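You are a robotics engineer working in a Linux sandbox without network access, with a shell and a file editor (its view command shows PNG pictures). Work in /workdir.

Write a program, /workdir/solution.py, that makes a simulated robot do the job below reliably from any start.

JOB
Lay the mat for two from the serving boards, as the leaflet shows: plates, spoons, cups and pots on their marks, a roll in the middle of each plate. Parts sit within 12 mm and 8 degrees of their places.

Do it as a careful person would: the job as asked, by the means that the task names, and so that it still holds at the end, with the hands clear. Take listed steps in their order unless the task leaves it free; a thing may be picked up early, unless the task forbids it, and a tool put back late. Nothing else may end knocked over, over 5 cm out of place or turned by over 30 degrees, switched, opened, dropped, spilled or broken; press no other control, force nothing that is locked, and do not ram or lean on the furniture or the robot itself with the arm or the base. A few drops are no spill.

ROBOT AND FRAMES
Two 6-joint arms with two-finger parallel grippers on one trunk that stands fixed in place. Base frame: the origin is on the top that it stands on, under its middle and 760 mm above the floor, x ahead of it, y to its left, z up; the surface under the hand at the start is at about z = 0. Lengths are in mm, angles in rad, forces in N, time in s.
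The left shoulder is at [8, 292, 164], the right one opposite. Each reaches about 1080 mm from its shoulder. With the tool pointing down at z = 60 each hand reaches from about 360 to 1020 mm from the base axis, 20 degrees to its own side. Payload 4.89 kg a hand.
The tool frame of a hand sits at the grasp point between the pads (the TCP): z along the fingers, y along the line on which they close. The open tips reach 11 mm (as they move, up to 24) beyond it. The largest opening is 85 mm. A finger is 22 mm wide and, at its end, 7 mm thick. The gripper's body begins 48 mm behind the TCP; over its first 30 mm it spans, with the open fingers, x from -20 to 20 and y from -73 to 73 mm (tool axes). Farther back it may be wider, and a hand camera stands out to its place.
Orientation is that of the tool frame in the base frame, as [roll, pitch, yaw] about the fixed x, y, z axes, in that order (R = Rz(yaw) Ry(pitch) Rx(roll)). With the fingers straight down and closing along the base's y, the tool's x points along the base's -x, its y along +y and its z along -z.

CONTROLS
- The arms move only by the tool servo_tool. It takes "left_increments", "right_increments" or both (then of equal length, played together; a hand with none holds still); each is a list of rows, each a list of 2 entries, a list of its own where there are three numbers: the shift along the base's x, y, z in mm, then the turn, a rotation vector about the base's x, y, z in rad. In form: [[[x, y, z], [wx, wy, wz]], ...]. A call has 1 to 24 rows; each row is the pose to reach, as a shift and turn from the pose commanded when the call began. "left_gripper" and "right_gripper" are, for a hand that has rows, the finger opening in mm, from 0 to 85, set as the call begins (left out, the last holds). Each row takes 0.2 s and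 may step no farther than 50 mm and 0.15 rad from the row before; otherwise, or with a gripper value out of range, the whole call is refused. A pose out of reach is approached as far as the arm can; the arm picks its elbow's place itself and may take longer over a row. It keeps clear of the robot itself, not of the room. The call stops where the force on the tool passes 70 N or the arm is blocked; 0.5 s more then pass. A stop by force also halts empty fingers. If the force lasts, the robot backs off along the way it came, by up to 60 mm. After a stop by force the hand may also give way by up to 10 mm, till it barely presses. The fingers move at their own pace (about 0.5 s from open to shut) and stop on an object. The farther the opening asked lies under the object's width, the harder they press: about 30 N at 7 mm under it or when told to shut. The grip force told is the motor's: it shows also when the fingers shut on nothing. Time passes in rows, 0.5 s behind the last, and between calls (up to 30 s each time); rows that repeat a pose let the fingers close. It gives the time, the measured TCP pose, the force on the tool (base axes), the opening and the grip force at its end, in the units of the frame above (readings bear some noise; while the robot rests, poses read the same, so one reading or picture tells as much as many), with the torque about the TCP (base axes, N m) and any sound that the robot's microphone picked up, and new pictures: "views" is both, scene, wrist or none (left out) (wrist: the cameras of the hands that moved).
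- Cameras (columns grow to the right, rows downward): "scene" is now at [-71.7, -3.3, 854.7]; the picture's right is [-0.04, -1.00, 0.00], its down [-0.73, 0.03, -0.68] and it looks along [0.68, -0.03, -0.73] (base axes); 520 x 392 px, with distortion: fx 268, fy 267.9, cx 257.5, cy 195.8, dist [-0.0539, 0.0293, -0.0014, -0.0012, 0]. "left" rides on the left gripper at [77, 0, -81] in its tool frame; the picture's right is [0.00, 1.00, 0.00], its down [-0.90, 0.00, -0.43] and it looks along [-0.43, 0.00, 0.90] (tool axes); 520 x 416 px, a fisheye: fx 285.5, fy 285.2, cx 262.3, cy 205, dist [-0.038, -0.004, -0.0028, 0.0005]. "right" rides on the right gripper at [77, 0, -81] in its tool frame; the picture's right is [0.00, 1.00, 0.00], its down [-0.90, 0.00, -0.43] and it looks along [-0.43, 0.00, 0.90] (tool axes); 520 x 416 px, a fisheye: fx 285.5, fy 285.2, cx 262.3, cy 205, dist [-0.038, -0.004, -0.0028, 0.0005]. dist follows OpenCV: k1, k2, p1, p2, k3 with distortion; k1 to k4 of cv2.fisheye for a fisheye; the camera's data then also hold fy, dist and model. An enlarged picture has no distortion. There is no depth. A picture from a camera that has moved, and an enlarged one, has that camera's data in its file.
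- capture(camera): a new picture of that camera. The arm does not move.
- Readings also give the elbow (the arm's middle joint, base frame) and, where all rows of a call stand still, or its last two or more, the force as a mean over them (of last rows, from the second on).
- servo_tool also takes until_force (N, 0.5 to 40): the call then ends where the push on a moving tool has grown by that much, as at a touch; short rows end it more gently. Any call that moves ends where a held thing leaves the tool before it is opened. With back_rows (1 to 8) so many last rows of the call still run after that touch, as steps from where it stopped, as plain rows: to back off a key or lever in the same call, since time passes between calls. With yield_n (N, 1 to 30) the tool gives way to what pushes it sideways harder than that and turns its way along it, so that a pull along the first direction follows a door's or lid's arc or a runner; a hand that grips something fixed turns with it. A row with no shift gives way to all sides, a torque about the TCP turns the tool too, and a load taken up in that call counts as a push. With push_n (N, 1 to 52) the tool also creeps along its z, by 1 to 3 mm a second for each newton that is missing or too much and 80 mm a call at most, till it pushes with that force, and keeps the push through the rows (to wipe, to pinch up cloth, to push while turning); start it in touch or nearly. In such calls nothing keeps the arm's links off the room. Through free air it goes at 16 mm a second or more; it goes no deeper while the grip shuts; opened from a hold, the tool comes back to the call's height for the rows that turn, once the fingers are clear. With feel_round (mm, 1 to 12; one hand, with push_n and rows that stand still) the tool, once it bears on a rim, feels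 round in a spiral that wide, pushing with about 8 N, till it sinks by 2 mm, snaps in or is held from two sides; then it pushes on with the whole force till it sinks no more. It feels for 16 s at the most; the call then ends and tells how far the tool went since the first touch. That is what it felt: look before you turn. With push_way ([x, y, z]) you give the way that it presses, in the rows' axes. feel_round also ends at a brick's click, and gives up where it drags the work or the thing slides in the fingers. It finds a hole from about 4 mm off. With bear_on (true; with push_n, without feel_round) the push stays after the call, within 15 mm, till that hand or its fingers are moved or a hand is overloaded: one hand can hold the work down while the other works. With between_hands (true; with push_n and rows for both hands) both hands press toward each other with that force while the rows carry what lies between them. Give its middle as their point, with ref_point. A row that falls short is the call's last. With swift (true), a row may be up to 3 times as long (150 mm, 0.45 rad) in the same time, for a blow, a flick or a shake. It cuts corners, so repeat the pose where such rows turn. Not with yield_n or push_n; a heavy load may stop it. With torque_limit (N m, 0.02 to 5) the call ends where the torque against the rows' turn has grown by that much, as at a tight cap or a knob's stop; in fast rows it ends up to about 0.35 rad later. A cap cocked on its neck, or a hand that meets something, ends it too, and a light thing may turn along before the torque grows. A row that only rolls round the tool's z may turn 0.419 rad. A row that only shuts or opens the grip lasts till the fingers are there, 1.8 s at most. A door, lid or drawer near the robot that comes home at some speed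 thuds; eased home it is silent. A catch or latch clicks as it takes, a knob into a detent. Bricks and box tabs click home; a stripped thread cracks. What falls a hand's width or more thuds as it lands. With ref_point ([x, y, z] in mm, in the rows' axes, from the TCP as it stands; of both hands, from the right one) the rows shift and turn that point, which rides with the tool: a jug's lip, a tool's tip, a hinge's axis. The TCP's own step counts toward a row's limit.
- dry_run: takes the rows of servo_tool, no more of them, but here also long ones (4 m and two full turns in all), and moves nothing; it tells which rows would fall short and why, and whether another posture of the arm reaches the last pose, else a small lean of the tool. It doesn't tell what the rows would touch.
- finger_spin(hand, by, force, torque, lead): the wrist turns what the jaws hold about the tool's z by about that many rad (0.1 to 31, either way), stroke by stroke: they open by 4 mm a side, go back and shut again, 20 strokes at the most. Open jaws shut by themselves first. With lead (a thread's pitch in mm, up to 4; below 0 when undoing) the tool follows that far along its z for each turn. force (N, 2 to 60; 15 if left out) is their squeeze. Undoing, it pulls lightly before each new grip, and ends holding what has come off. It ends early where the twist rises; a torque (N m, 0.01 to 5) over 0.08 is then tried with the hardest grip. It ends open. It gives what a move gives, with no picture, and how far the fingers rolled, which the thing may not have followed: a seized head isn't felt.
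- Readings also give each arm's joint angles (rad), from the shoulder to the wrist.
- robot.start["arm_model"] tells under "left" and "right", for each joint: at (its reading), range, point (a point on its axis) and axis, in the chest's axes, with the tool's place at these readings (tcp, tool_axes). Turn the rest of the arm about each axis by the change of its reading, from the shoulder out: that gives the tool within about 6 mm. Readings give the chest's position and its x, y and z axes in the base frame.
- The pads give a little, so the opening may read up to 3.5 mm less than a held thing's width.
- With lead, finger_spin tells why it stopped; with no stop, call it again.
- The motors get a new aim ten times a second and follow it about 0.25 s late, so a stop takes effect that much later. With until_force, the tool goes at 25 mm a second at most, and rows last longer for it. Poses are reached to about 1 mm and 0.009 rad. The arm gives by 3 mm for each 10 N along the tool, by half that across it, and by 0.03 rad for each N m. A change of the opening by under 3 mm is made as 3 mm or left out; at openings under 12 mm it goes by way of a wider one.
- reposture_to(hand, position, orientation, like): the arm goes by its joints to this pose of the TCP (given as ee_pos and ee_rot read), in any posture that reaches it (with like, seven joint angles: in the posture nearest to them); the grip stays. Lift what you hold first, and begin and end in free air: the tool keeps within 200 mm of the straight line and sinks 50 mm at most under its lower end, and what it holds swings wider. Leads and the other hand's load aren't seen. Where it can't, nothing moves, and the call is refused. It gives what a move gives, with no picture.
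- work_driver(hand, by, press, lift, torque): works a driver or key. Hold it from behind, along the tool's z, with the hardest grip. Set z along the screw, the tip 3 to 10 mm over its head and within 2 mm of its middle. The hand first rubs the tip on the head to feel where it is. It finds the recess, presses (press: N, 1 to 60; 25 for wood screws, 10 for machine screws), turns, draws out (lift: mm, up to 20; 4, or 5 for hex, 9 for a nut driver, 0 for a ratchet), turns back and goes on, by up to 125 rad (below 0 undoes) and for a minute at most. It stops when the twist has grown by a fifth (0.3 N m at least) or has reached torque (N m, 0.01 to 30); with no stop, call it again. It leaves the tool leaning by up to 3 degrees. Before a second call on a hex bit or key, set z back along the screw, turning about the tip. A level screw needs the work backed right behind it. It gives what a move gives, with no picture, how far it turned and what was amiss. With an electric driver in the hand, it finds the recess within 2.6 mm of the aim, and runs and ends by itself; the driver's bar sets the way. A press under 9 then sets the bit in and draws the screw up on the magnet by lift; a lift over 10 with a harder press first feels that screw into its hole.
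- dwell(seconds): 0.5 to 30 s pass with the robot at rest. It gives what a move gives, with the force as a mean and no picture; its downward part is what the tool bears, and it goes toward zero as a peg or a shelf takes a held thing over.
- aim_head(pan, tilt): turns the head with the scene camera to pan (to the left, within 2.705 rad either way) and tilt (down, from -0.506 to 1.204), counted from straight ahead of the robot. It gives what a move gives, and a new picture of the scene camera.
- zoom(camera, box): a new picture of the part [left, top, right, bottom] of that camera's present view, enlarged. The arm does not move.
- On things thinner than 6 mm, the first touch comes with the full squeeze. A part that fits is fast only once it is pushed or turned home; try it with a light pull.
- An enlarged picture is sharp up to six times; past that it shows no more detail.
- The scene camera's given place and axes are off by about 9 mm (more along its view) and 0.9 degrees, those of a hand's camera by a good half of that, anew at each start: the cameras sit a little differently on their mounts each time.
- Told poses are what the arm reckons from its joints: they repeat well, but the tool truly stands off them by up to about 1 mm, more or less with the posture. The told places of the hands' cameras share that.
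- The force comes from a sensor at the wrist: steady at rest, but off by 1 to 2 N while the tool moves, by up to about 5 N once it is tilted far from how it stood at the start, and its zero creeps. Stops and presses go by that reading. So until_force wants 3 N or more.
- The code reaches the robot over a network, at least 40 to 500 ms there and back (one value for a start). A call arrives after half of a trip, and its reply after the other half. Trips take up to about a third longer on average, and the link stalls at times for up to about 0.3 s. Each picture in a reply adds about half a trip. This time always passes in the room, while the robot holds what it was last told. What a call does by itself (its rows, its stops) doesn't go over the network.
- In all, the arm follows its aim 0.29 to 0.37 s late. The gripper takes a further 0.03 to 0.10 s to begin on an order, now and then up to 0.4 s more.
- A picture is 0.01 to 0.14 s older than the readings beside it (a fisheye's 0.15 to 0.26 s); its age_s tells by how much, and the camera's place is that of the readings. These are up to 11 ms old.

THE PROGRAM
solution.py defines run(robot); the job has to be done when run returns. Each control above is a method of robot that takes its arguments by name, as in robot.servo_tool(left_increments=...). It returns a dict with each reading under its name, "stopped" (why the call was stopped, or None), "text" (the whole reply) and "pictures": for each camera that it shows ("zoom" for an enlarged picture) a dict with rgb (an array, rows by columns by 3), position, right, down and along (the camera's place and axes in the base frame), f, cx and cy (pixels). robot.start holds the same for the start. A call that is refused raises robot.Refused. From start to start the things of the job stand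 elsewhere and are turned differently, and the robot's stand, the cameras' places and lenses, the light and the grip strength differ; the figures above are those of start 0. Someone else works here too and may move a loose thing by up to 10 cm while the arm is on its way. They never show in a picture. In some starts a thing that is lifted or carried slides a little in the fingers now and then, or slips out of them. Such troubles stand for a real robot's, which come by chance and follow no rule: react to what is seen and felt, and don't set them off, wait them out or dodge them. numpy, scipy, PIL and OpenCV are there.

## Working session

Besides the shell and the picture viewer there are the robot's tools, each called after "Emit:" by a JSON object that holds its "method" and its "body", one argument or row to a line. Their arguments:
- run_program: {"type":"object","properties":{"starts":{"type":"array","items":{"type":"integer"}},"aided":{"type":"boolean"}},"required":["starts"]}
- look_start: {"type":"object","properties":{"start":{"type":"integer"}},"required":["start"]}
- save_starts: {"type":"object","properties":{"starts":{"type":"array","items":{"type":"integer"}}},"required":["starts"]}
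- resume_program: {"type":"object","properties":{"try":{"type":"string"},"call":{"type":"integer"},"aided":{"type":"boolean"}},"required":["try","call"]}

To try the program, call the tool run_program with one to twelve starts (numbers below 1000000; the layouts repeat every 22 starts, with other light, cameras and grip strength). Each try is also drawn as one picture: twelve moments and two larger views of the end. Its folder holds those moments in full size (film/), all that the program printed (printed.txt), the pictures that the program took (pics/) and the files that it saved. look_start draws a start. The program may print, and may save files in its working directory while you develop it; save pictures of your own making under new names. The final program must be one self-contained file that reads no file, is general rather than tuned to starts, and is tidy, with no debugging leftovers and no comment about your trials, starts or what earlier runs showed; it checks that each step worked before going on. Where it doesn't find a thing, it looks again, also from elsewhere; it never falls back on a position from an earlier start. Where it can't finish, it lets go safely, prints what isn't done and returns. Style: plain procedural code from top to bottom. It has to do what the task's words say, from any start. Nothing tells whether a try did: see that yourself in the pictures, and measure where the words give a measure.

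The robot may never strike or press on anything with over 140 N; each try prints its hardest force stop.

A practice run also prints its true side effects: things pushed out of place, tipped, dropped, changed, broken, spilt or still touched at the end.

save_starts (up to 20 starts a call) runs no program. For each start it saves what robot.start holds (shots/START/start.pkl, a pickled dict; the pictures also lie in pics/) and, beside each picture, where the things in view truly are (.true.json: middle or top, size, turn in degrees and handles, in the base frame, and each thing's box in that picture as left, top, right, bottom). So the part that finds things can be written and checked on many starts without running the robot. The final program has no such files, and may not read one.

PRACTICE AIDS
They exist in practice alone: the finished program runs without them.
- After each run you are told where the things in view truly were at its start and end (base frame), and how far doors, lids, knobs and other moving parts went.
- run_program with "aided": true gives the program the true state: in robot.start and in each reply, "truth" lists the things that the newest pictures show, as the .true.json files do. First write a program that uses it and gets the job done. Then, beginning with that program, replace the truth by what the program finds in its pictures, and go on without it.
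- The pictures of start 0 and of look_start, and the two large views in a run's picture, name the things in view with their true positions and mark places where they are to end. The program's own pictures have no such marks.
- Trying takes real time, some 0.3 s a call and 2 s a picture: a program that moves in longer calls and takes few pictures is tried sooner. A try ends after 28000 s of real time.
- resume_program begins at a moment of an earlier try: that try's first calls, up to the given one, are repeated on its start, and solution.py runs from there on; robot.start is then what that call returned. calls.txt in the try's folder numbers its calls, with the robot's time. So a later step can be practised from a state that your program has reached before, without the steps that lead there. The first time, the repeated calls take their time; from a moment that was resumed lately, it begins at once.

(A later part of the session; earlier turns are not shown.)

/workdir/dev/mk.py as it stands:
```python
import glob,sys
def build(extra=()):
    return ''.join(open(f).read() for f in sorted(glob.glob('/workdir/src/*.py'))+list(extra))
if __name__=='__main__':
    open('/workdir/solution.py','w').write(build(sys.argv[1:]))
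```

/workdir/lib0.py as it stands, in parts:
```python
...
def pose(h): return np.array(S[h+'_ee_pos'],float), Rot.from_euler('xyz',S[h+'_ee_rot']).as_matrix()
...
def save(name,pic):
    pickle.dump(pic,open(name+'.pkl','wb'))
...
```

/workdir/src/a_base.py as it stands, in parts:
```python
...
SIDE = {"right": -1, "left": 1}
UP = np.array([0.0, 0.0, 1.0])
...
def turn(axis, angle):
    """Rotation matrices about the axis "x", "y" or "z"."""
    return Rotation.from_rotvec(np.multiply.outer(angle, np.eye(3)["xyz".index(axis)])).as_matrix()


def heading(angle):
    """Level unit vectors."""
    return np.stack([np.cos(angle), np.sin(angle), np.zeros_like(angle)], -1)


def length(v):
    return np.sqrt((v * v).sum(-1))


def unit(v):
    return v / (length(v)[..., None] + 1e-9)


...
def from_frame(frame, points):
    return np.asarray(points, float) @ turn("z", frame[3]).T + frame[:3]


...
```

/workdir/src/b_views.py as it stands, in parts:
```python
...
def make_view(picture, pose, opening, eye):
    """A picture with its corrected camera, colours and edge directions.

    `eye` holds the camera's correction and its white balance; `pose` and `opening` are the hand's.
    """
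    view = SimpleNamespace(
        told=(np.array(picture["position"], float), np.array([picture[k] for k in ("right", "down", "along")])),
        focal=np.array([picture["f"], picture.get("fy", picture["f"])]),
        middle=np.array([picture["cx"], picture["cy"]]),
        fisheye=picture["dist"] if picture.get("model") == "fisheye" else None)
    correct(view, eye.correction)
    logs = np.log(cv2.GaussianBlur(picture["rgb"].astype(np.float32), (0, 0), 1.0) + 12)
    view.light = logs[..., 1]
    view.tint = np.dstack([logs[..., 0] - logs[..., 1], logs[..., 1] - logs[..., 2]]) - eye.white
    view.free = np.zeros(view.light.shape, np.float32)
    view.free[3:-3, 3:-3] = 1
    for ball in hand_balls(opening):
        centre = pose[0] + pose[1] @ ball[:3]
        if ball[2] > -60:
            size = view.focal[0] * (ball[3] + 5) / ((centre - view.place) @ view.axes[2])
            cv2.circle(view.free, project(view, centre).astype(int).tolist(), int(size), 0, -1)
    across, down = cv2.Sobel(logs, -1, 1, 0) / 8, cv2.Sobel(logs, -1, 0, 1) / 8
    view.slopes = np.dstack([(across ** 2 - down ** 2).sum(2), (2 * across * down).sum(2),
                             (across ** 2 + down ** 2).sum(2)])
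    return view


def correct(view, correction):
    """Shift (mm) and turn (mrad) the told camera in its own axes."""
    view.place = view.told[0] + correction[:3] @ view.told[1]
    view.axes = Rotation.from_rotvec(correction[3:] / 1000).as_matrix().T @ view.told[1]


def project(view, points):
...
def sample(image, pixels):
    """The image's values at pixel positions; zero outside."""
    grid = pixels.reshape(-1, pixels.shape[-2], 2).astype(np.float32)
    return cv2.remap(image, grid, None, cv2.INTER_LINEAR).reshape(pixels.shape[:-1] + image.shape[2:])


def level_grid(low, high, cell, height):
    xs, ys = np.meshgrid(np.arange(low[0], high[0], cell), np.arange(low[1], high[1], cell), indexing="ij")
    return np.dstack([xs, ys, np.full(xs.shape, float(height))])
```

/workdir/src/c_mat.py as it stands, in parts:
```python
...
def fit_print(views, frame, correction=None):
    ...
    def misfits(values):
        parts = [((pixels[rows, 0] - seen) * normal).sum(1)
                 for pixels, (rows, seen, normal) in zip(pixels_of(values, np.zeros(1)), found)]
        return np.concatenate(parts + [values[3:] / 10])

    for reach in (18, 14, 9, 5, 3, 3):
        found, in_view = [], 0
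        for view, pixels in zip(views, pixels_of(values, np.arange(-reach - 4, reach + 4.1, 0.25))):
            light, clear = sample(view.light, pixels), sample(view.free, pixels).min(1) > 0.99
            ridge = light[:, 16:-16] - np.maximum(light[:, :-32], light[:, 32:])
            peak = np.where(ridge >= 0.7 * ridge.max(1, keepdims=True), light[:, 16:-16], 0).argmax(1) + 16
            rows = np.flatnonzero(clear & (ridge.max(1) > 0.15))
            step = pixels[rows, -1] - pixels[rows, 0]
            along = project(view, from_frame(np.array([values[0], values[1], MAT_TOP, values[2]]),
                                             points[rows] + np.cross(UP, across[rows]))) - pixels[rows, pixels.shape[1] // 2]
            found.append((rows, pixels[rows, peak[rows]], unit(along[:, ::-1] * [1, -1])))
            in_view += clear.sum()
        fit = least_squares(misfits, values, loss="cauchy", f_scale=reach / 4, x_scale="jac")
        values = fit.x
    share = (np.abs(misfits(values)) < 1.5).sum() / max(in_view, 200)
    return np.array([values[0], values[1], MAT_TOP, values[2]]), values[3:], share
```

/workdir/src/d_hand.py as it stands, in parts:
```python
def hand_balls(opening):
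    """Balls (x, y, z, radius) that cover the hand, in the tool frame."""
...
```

```bash
cd /workdir && cat > dev/common.py <<'E'
import sys,pickle,glob,time; sys.path.insert(0,'/workdir/dev')
from mk import build
exec(compile(build(),'sol','exec'))
np.set_printoptions(precision=2,suppress=True,linewidth=200)
CAL=pickle.load(open('/workdir/dev/cal.pkl','rb'))
KIND={'dinner plate':'plate','table spoon':'spoon','steel cup':'cup','salt pot':'salt pot','toothpick pot':'toothpick pot','bread roll':'roll'}
def sides(sel=None,first=4):
    for r in sorted(glob.glob('/workdir/runs/01[34]_*')):
        if sel and not any(r.endswith('start%d'%s) for s in sel): continue
        pics,tr=pickle.load(open(r+'/data.pkl','rb'))
        for h,ps in (('right',pics[:10]),('left',pics[10:])):
            m,c,tab,red=CAL[r,h]
            eye=SimpleNamespace(correction=c,white=(red-[0.70,0.08]).astype(np.float32))
            vs=[]
            for p in ps[first:]:
                v=make_view(p,p['tcp'],85,eye); v.rgb=p['rgb']; vs.append(v)
            T=[dict(t,kind=KIND[t['name']]) for t in tr if t['name'] in KIND and (t['centre'][1]-m[1])*SIDE[h]>0 and t['centre'][0]>500]
            yield r.split('start')[1],h,m,vs,T,tr
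E
cat > dev/t_sp.py <<'E'
exec(open('/workdir/dev/common.py').read())
ims=[]
for s,h,m,vs,T,tr in sides([24,27,29,33,42,43]):
    t=[t for t in T if t['kind']=='spoon'][0]
    f=np.r_[t['centre'],np.radians(t['yaw'])]
    g=from_frame(f,level_grid((-100,-30),(100,30),0.25,6)).transpose(1,0,2)
    v=min(vs,key=lambda v:length((v.place-f[:3])[:2])+1000*(sample(v.free,project(v,g[::20,::20])).mean()<.95))
    im=sample(v.rgb,project(v,g))[:,:,::-1].copy()
    for x in range(-100,100,10): cv2.line(im,(4*(x+100),0),(4*(x+100),14 if x%50 else 30),(0,255,0))
    for y in range(-30,30,5): cv2.line(im,(0,4*(y+30)),(8 if y%10 else 20,4*(y+30)),(0,255,0))
    ims.append(im)
cv2.imwrite('/workdir/v/a.png',np.vstack([np.hstack(ims[i:i+2]) for i in range(0,12,2)]))
E
python dev/t_sp.py
```

```text
(no output)
```

View /workdir/v/a.png

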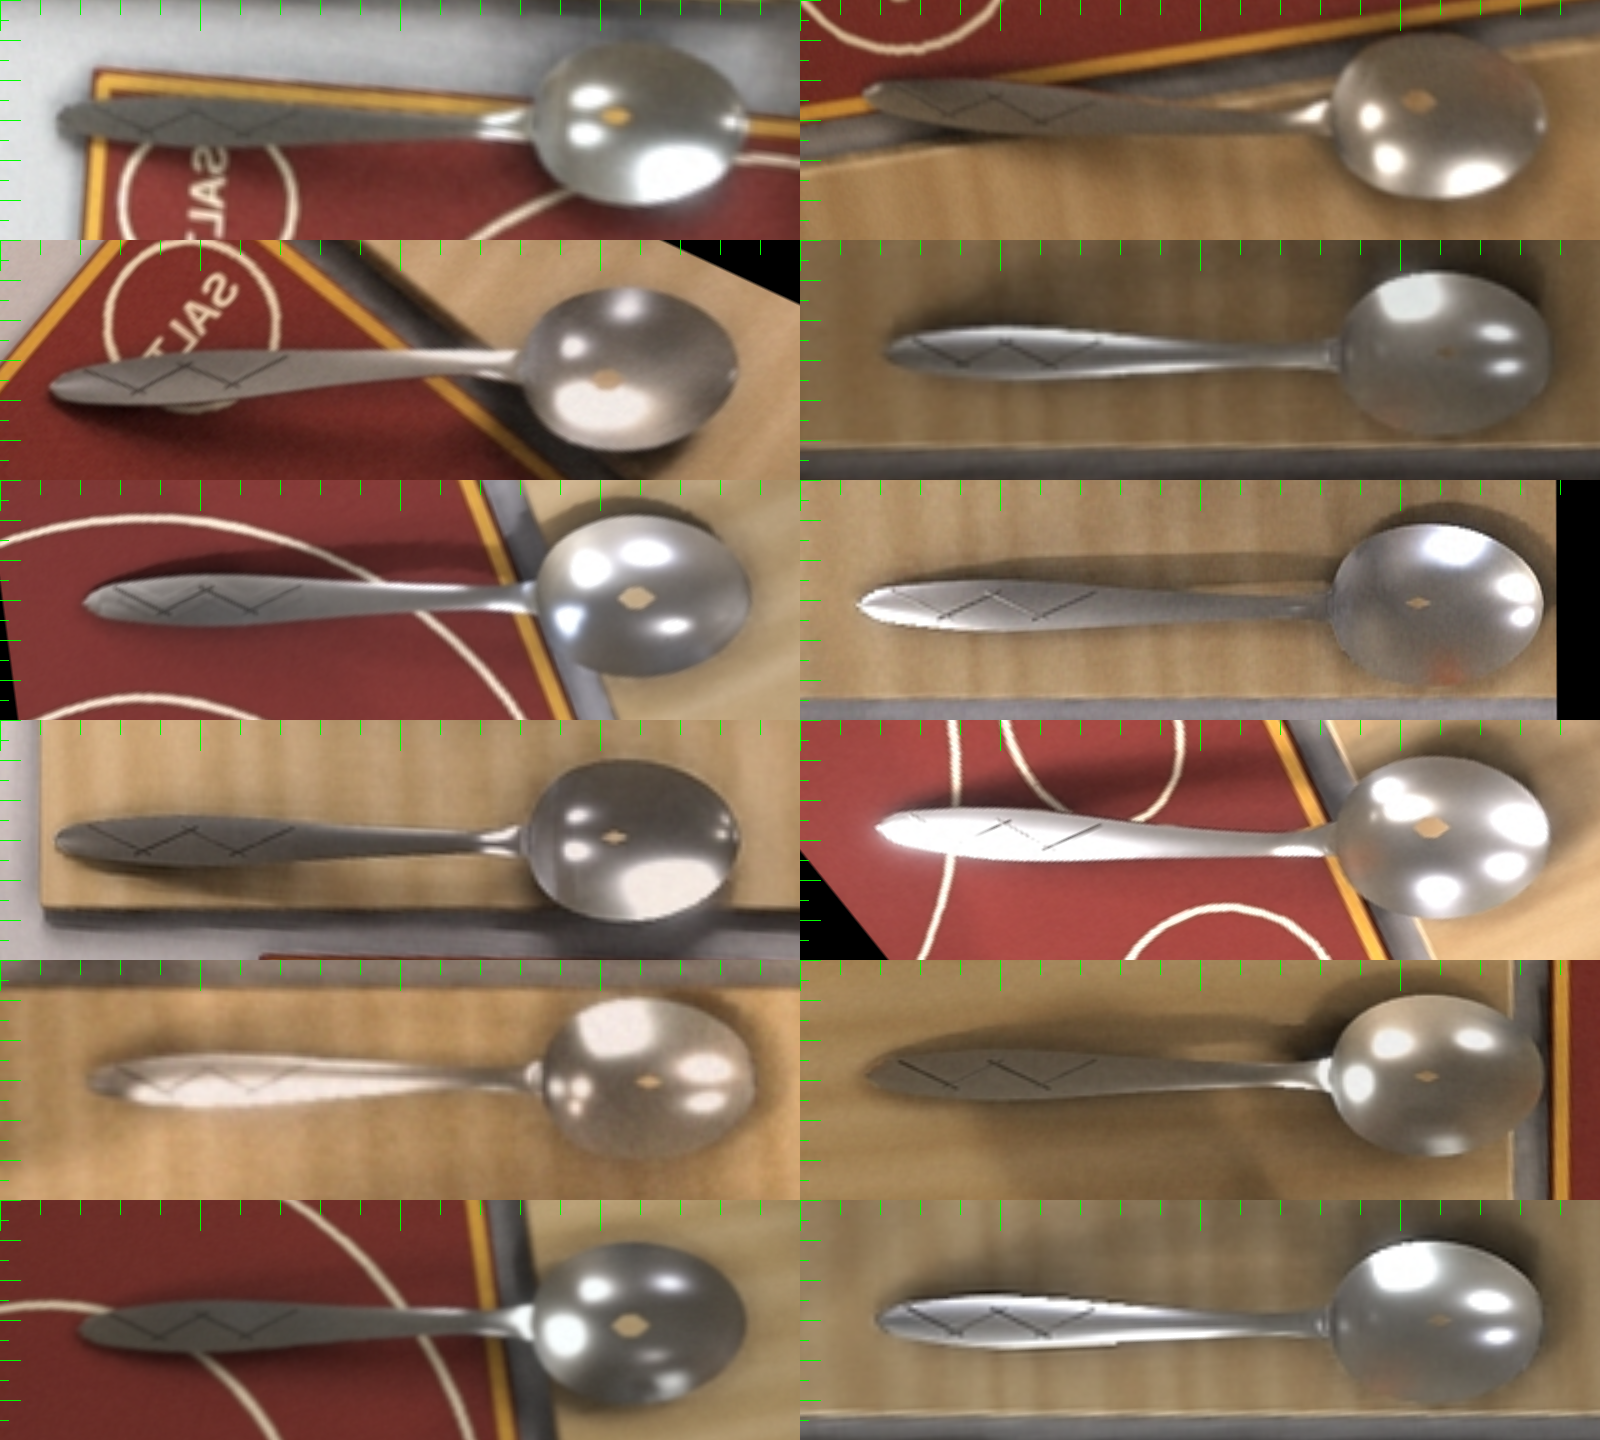

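```bash
cd /workdir && cat > dev/t_cp.py <<'E'
exec(open('/workdir/dev/common.py').read())
kinds=sys.argv[1].split(',')
rows=[]
for s,h,m,vs,T,tr in sides([int(a) for a in sys.argv[2:]]):
  for t in T:
    if t['kind'] not in kinds: continue
    c=np.array(t['centre'],float); ims=[]
    for v in vs:
        p=project(v,c)
        if not (0<p[0]<v.rgb.shape[1] and 0<p[1]<v.rgb.shape[0]): continue
        half=62*v.focal[0]/((c-v.place)@v.axes[2])
        g=p+np.dstack(np.meshgrid(np.linspace(-half,half,200),np.linspace(-half,half,200)))
        ims.append(sample(v.rgb,g)[:,:,::-1].copy())
    ims=(ims+[np.zeros((200,200,3),np.uint8)]*4)[:4]
    cv2.putText(ims[0],s+h[0],(2,14),0,0.5,(0,255,255),1)
    rows.append(np.hstack(ims))
if len(rows)%2: rows.append(rows[0]*0)
cv2.imwrite('/workdir/v/a.png',np.vstack([np.hstack(rows[i:i+2]) for i in range(0,len(rows),2)]))
E
python dev/t_cp.py cup 24 27 29 32 33 39 42 && cp v/a.png v/b.png && python dev/t_cp.py "salt pot,toothpick pot,roll" 24 29 39 43
```

```text
(no output)
```

View /workdir/v/b.png

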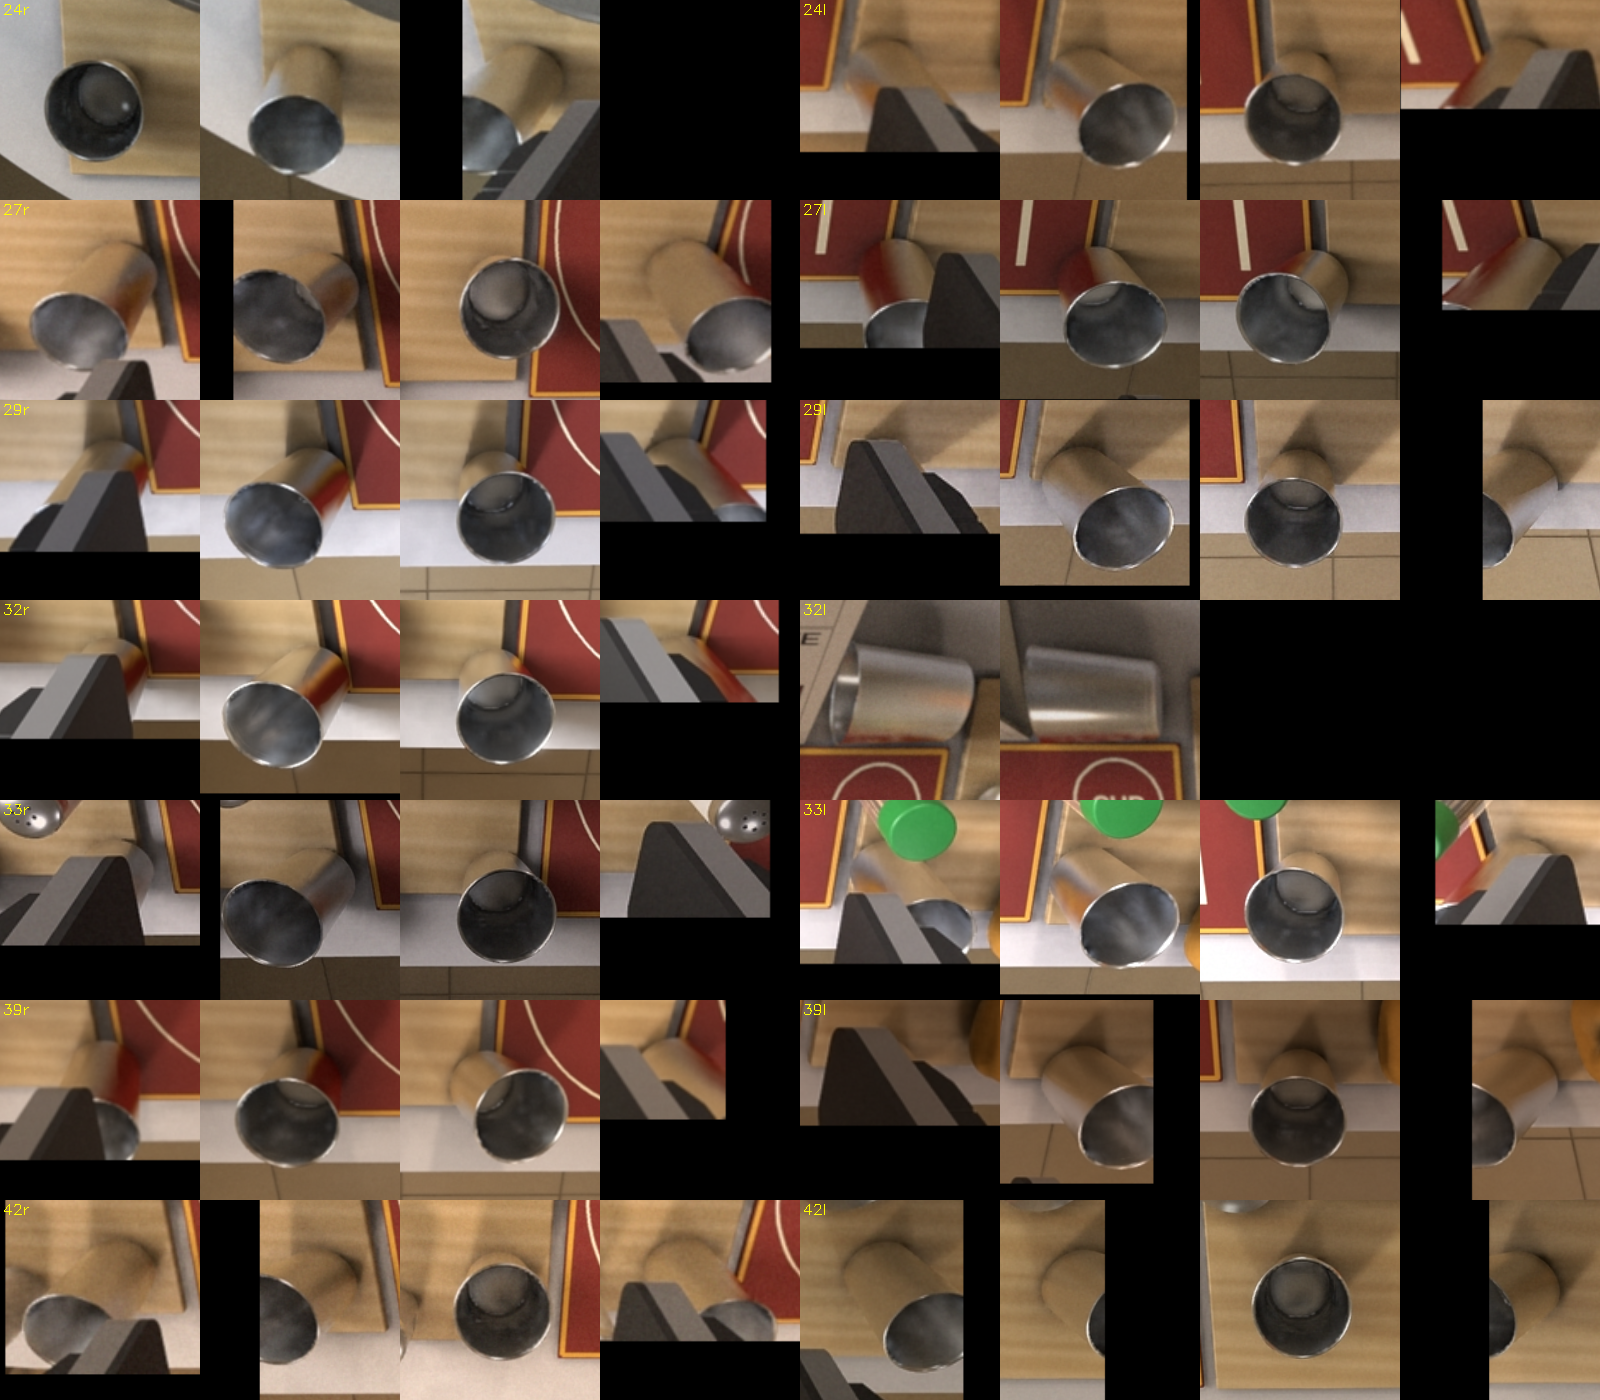

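View /workdir/v/a.png

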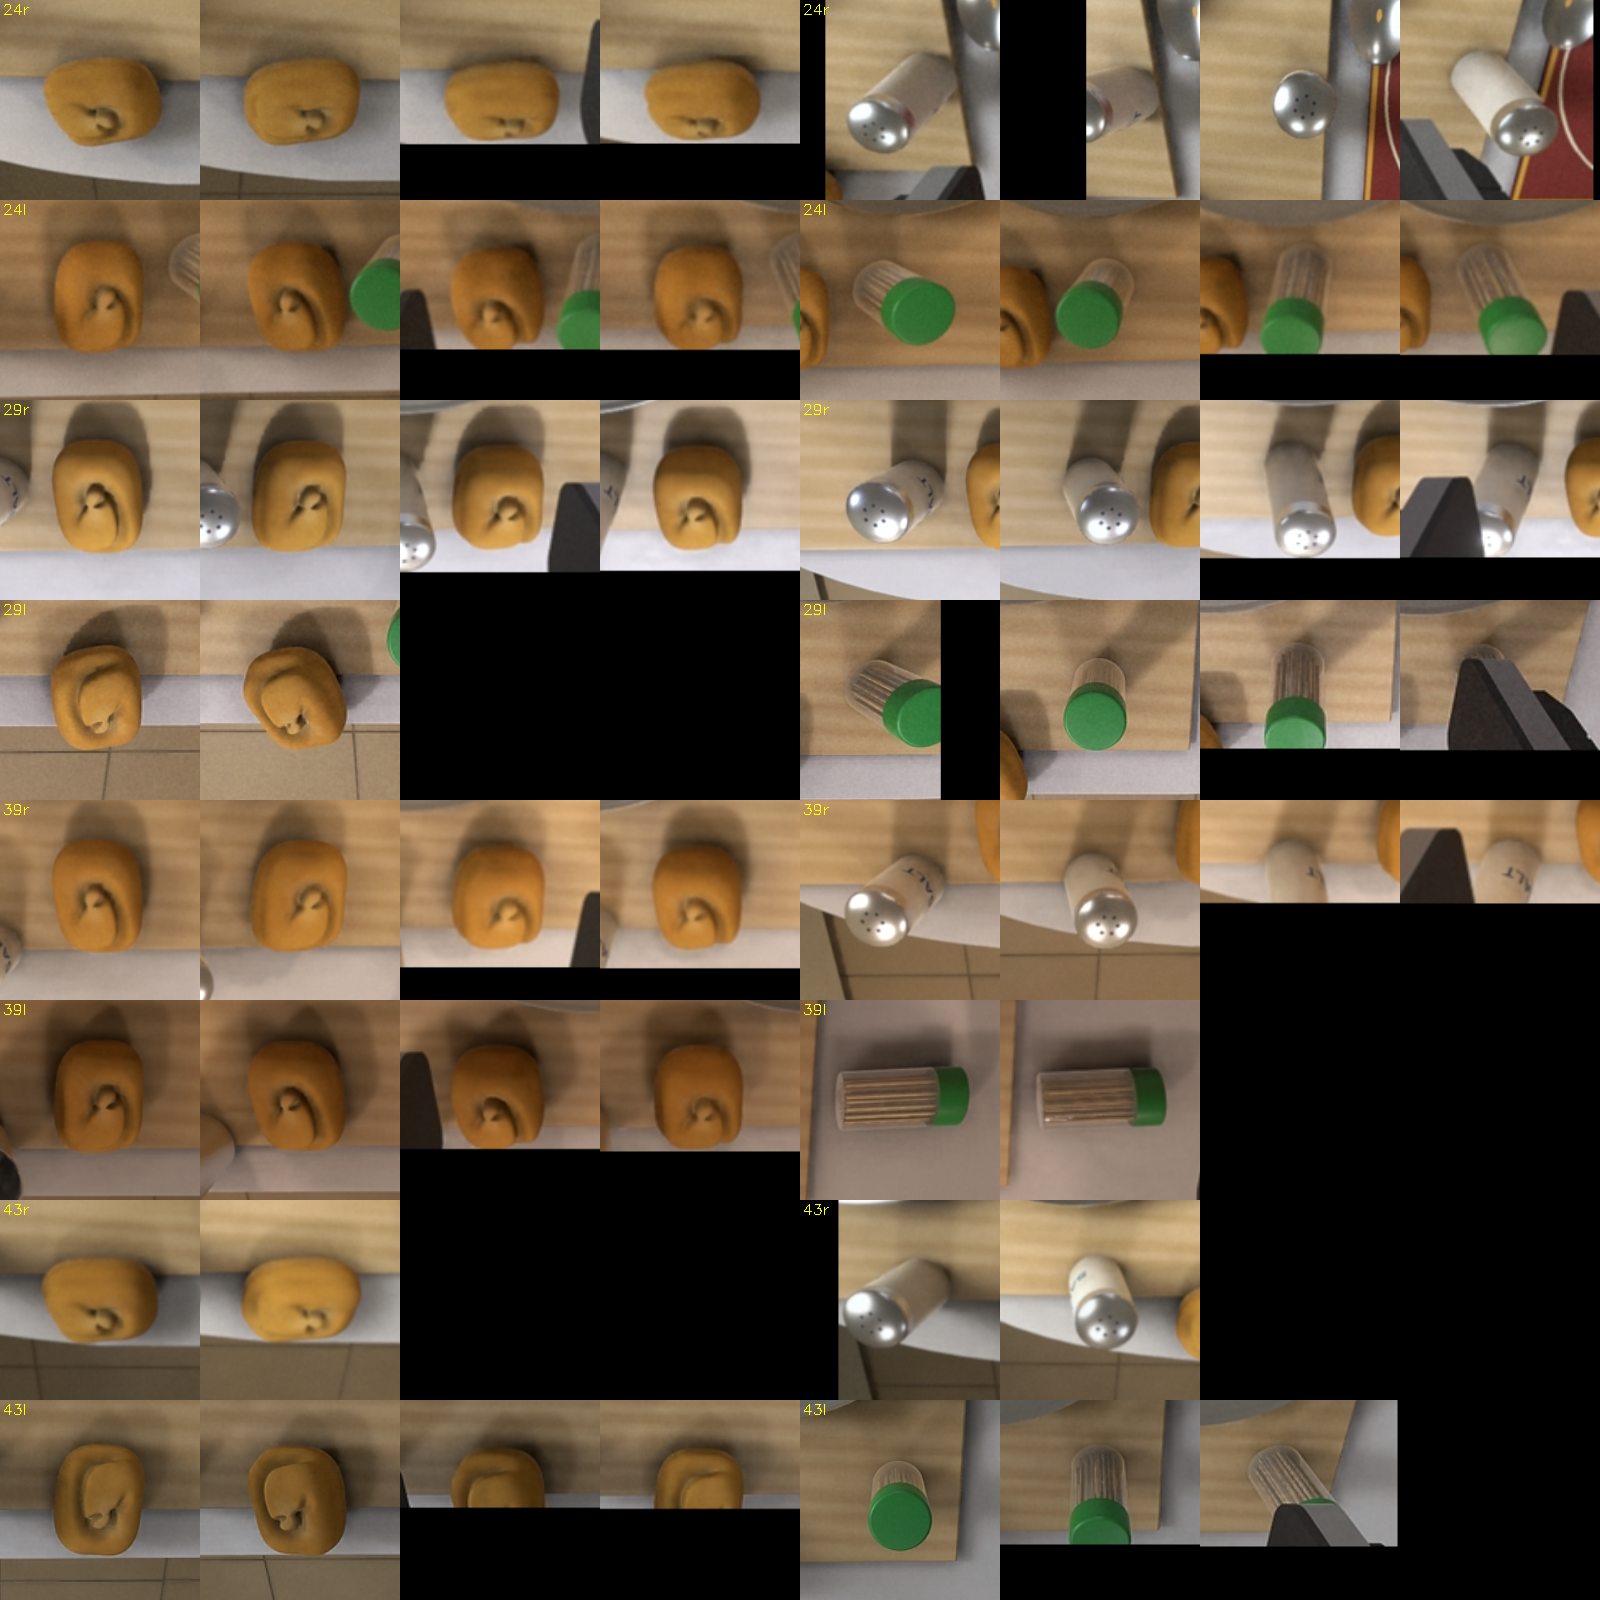

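```bash
cd /workdir && python - <<'E'
s=open('src/b_views.py').read()
a=s.index("    logs = np.log("); b=s.index("def correct(")
s=s[:a]+'''    view.logs = np.log(cv2.GaussianBlur(picture["rgb"].astype(np.float32), (0, 0), 1.0) + 12)
    view.tint = -np.diff(view.logs, axis=2) - eye.white
    view.free = np.zeros(view.logs.shape[:2], np.float32)
    view.free[3:-3, 3:-3] = 1
    for ball in hand_balls(opening):
        centre = pose[0] + pose[1] @ ball[:3]
        if ball[2] > -60:
            size = view.focal[0] * (ball[3] + 3) / ((centre - view.place) @ view.axes[2])
            cv2.circle(view.free, project(view, centre).astype(int).tolist(), int(size), 0, -1)
    sharp = edge_field(view.logs, 0.012) * view.free[..., None]
    view.edges = (cv2.GaussianBlur(sharp, (0, 0), 2.5), sharp)
    return view


def edge_field(image, faint):
    """Cosine and sine of twice the direction across the edges, scaled to at most 1 on an edge's crest."""
    across, down = cv2.Sobel(image, -1, 1, 0) / 8, cv2.Sobel(image, -1, 0, 1) / 8
    slope = np.sqrt((across ** 2 + down ** 2).sum(2)) + 1e-6
    scale = slope * (cv2.dilate(slope, np.ones((5, 5))) + faint)
    return np.dstack([(across ** 2 - down ** 2).sum(2) / scale, (2 * across * down).sum(2) / scale])


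def edge_pattern(steps):
    """What the edge field shows on lines that run along these pixel steps."""
    across, down = unit(steps).T
    return np.stack([down ** 2 - across ** 2, -2 * across * down], 1)


'''+s[b:]
open('src/b_views.py','w').write(s)
s=open('src/c_mat.py').read()
s=s.replace("sample(view.light, pixels)","sample(view.logs, pixels)[..., 1]").replace("            step = pixels[rows, -1] - pixels[rows, 0]\n","")
open('src/c_mat.py','w').write(s)
E
cat > dev/t_dim.py <<'E'
exec(open('/workdir/dev/common.py').read())
# mean edge response of rings (r,z) in the body frame, and tints
acc={k:[] for k in ('cup','salt pot','toothpick pot','plate')}; tints={}
ang=np.linspace(0,2*np.pi,48,endpoint=False)
top=[]
for s,h,m,vs,T,tr in sides([24,27,29,32,33,39,42,43]):
    off=np.r_[m[:2]-[760,round(m[1]/10)*10],0]
    for t in T:
        c=np.array(t['centre'])+off; k=t['kind']
        if t['tilt']>2: continue
        R=turn('z',np.radians(t['yaw']))
        pts={'cup':[[0,0,36],[12,0,36],[-12,0,36]],'salt pot':[[0,0,35],[7,0,34],[0,0,0]],'toothpick pot':[[0,0,37],[7,0,37],[0,0,-20]],'plate':[[60,0,-11],[0,100,10],[0,0,-11]],'roll':[[20,10,10],[-20,10,10],[0,-15,10]],'spoon':[[66,6,4],[-40,0,4],[54,-6,4]]}[k]
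        for v in vs:
            p=project(v,c+np.array(pts)@R.T); f=sample(v.free,p)
            for i in range(3):
                if f[i]>.9: tints.setdefault((k,i),[]).append(sample(v.tint,p)[i])
            p=project(v,np.array([[700,m[1]+SIDE[h]*470,8],[850,m[1]+SIDE[h]*600,8.]]))
            if k=='plate' and sample(v.free,p)[1]>.9: tints.setdefault(('board',0),[]).append(sample(v.tint,p)[1])
            if k in acc:
                rs=np.arange(10,32,.5) if k!='plate' else np.arange(30,120,.5); zs=np.arange(-42,43,2.) if k!='plate' else np.arange(-16,18,1.)
                P=c+rs[:,None,None,None]*heading(ang)+zs[:,None,None]*UP
                px=project(v,P); pat=edge_pattern(project(v,c+rs[-1]*heading(ang+.01))-project(v,c+rs[-1]*heading(ang)))
                e=(sample(v.edges[1],px)*pat).sum(-1).sum(-1); f=sample(v.free,px).sum(-1)
                acc[k].append((e,f))
            if k=='roll' and sample(v.free,project(v,c[None]))[0]>.9:
                g=c+level_grid((-45,-35),(45,35),.5,17)@R.T
                l=sample(v.logs,project(v,g))[...,1]; f=sample(v.free,project(v,g))
                if f.mean()>.98: top.append(l-l[60:120,40:100].mean())
for k,a in tints.items(): print(k,np.percentile(a,[5,50,95],axis=0).T.ravel())
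ims=[]
for k,a in acc.items():
    e=sum(x[0] for x in a)/sum(x[1] for x in a)
    rs=np.arange(10,32,.5) if k!='plate' else np.arange(30,120,.5); zs=np.arange(-42,43,2.) if k!='plate' else np.arange(-16,18,1.)
    pk=np.argwhere((e==cv2.dilate(e,np.ones((5,5))))&(e>.1)); print(k,[(rs[i],zs[j],round(float(e[i,j]),2)) for i,j in pk])
    ims.append(cv2.resize(np.clip(e.T[::-1]*350,0,255).astype(np.uint8),(400,400),interpolation=cv2.INTER_NEAREST))
tp=np.mean(top,0); np.save('/workdir/dev/rolltop.npy',np.array(top))
im=cv2.resize(np.clip(128+tp.T[::-1]*400,0,255).astype(np.uint8),(900,700))
for x in range(-40,41,10): cv2.line(im,((x+45)*10,0),((x+45)*10,700),255 if x==0 else 170)
for y in range(-30,31,10): cv2.line(im,(0,(35-y)*10),(900,(35-y)*10),255 if y==0 else 170)
cv2.imwrite('/workdir/v/a.png',np.vstack([np.hstack(ims),np.pad(im,((0,0),(0,700)))]))
E
python dev/t_dim.py
```

```text
('plate', 0) [-0.02  0.02  0.05  0.01  0.06  0.09]
('plate', 2) [-0.02  0.02  0.05  0.    0.06  0.1 ]
('board', 0) [0.09 0.13 0.25 0.19 0.28 0.6 ]
('plate', 1) [-0.02  0.01  0.06  0.01  0.06  0.1 ]
('spoon', 0) [-0.04  0.01  0.04 -0.02  0.03  0.1 ]
('spoon', 1) [-0.04  0.01  0.04 -0.02  0.04  0.1 ]
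('spoon', 2) [-0.04  0.01  0.07 -0.01  0.05  0.16]
('cup', 0) [-0.05 -0.02  0.02 -0.05 -0.    0.05]
('cup', 1) [-0.07 -0.03  0.02 -0.06 -0.01  0.07]
('cup', 2) [-0.06 -0.03  0.01 -0.05 -0.    0.06]
('salt pot', 0) [-0.03 -0.    0.02 -0.01  0.03  0.06]
('salt pot', 1) [-0.05  0.    0.02 -0.02  0.05  0.07]
('salt pot', 2) [-0.02  0.03  0.2   0.02  0.07  0.26]
('roll', 0) [0.25 0.29 0.32 0.6  0.7  0.73]
('roll', 1) [0.24 0.28 0.31 0.66 0.68 0.7 ]
('roll', 2) [0.24 0.26 0.32 0.58 0.65 0.74]
('toothpick pot', 0) [-0.87 -0.74 -0.5   0.4   0.58  0.67]
('toothpick pot', 1) [-0.87 -0.71 -0.51  0.4   0.57  0.66]
('toothpick pot', 2) [-0.79  0.1   0.16  0.15  0.23  0.63]
cup [(np.float64(10.0), np.float64(12.0), 0.1), (np.float64(20.0), np.float64(-36.0), 0.23), (np.float64(21.5), np.float64(-40.0), 0.23), (np.float64(22.0), np.float64(-32.0), 0.24), (np.float64(24.5), np.float64(-38.0), 0.21), (np.float64(26.0), np.float64(34.0), 0.59), (np.float64(27.5), np.float64(-32.0), 0.21)]
salt pot [(np.float64(13.5), np.float64(38.0), 0.2), (np.float64(17.5), np.float64(32.0), 0.45), (np.float64(18.5), np.float64(-34.0), 0.22), (np.float64(18.5), np.float64(-12.0), 0.14), (np.float64(18.5), np.float64(-2.0), 0.13)]
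toothpick pot [(np.float64(15.5), np.float64(-34.0), 0.18), (np.float64(17.0), np.float64(38.0), 0.59), (np.float64(18.0), np.float64(20.0), 0.44), (np.float64(18.5), np.float64(-34.0), 0.23)]
plate [(np.float64(46.0), np.float64(-10.0), 0.53), (np.float64(48.5), np.float64(-11.0), 0.44), (np.float64(52.5), np.float64(17.0), 0.24), (np.float64(59.5), np.float64(17.0), 0.21), (np.float64(69.0), np.float64(-15.0), 0.48), (np.float64(70.0), np.float64(-4.0), 0.47), (np.float64(74.5), np.float64(-5.0), 0.49), (np.float64(84.0), np.float64(-16.0), 0.19), (np.float64(90.5), np.float64(7.0), 0.51), (np.float64(94.0), np.float64(3.0), 0.47), (np.float64(108.0), np.float64(-16.0), 0.27), (np.float64(108.0), np.float64(12.0), 0.4), (np.float64(111.0), np.float64(-14.0), 0.28), (np.float64(114.0), np.float64(11.0), 0.6), (np.float64(118.5), np.float64(11.0), 0.33)]
```

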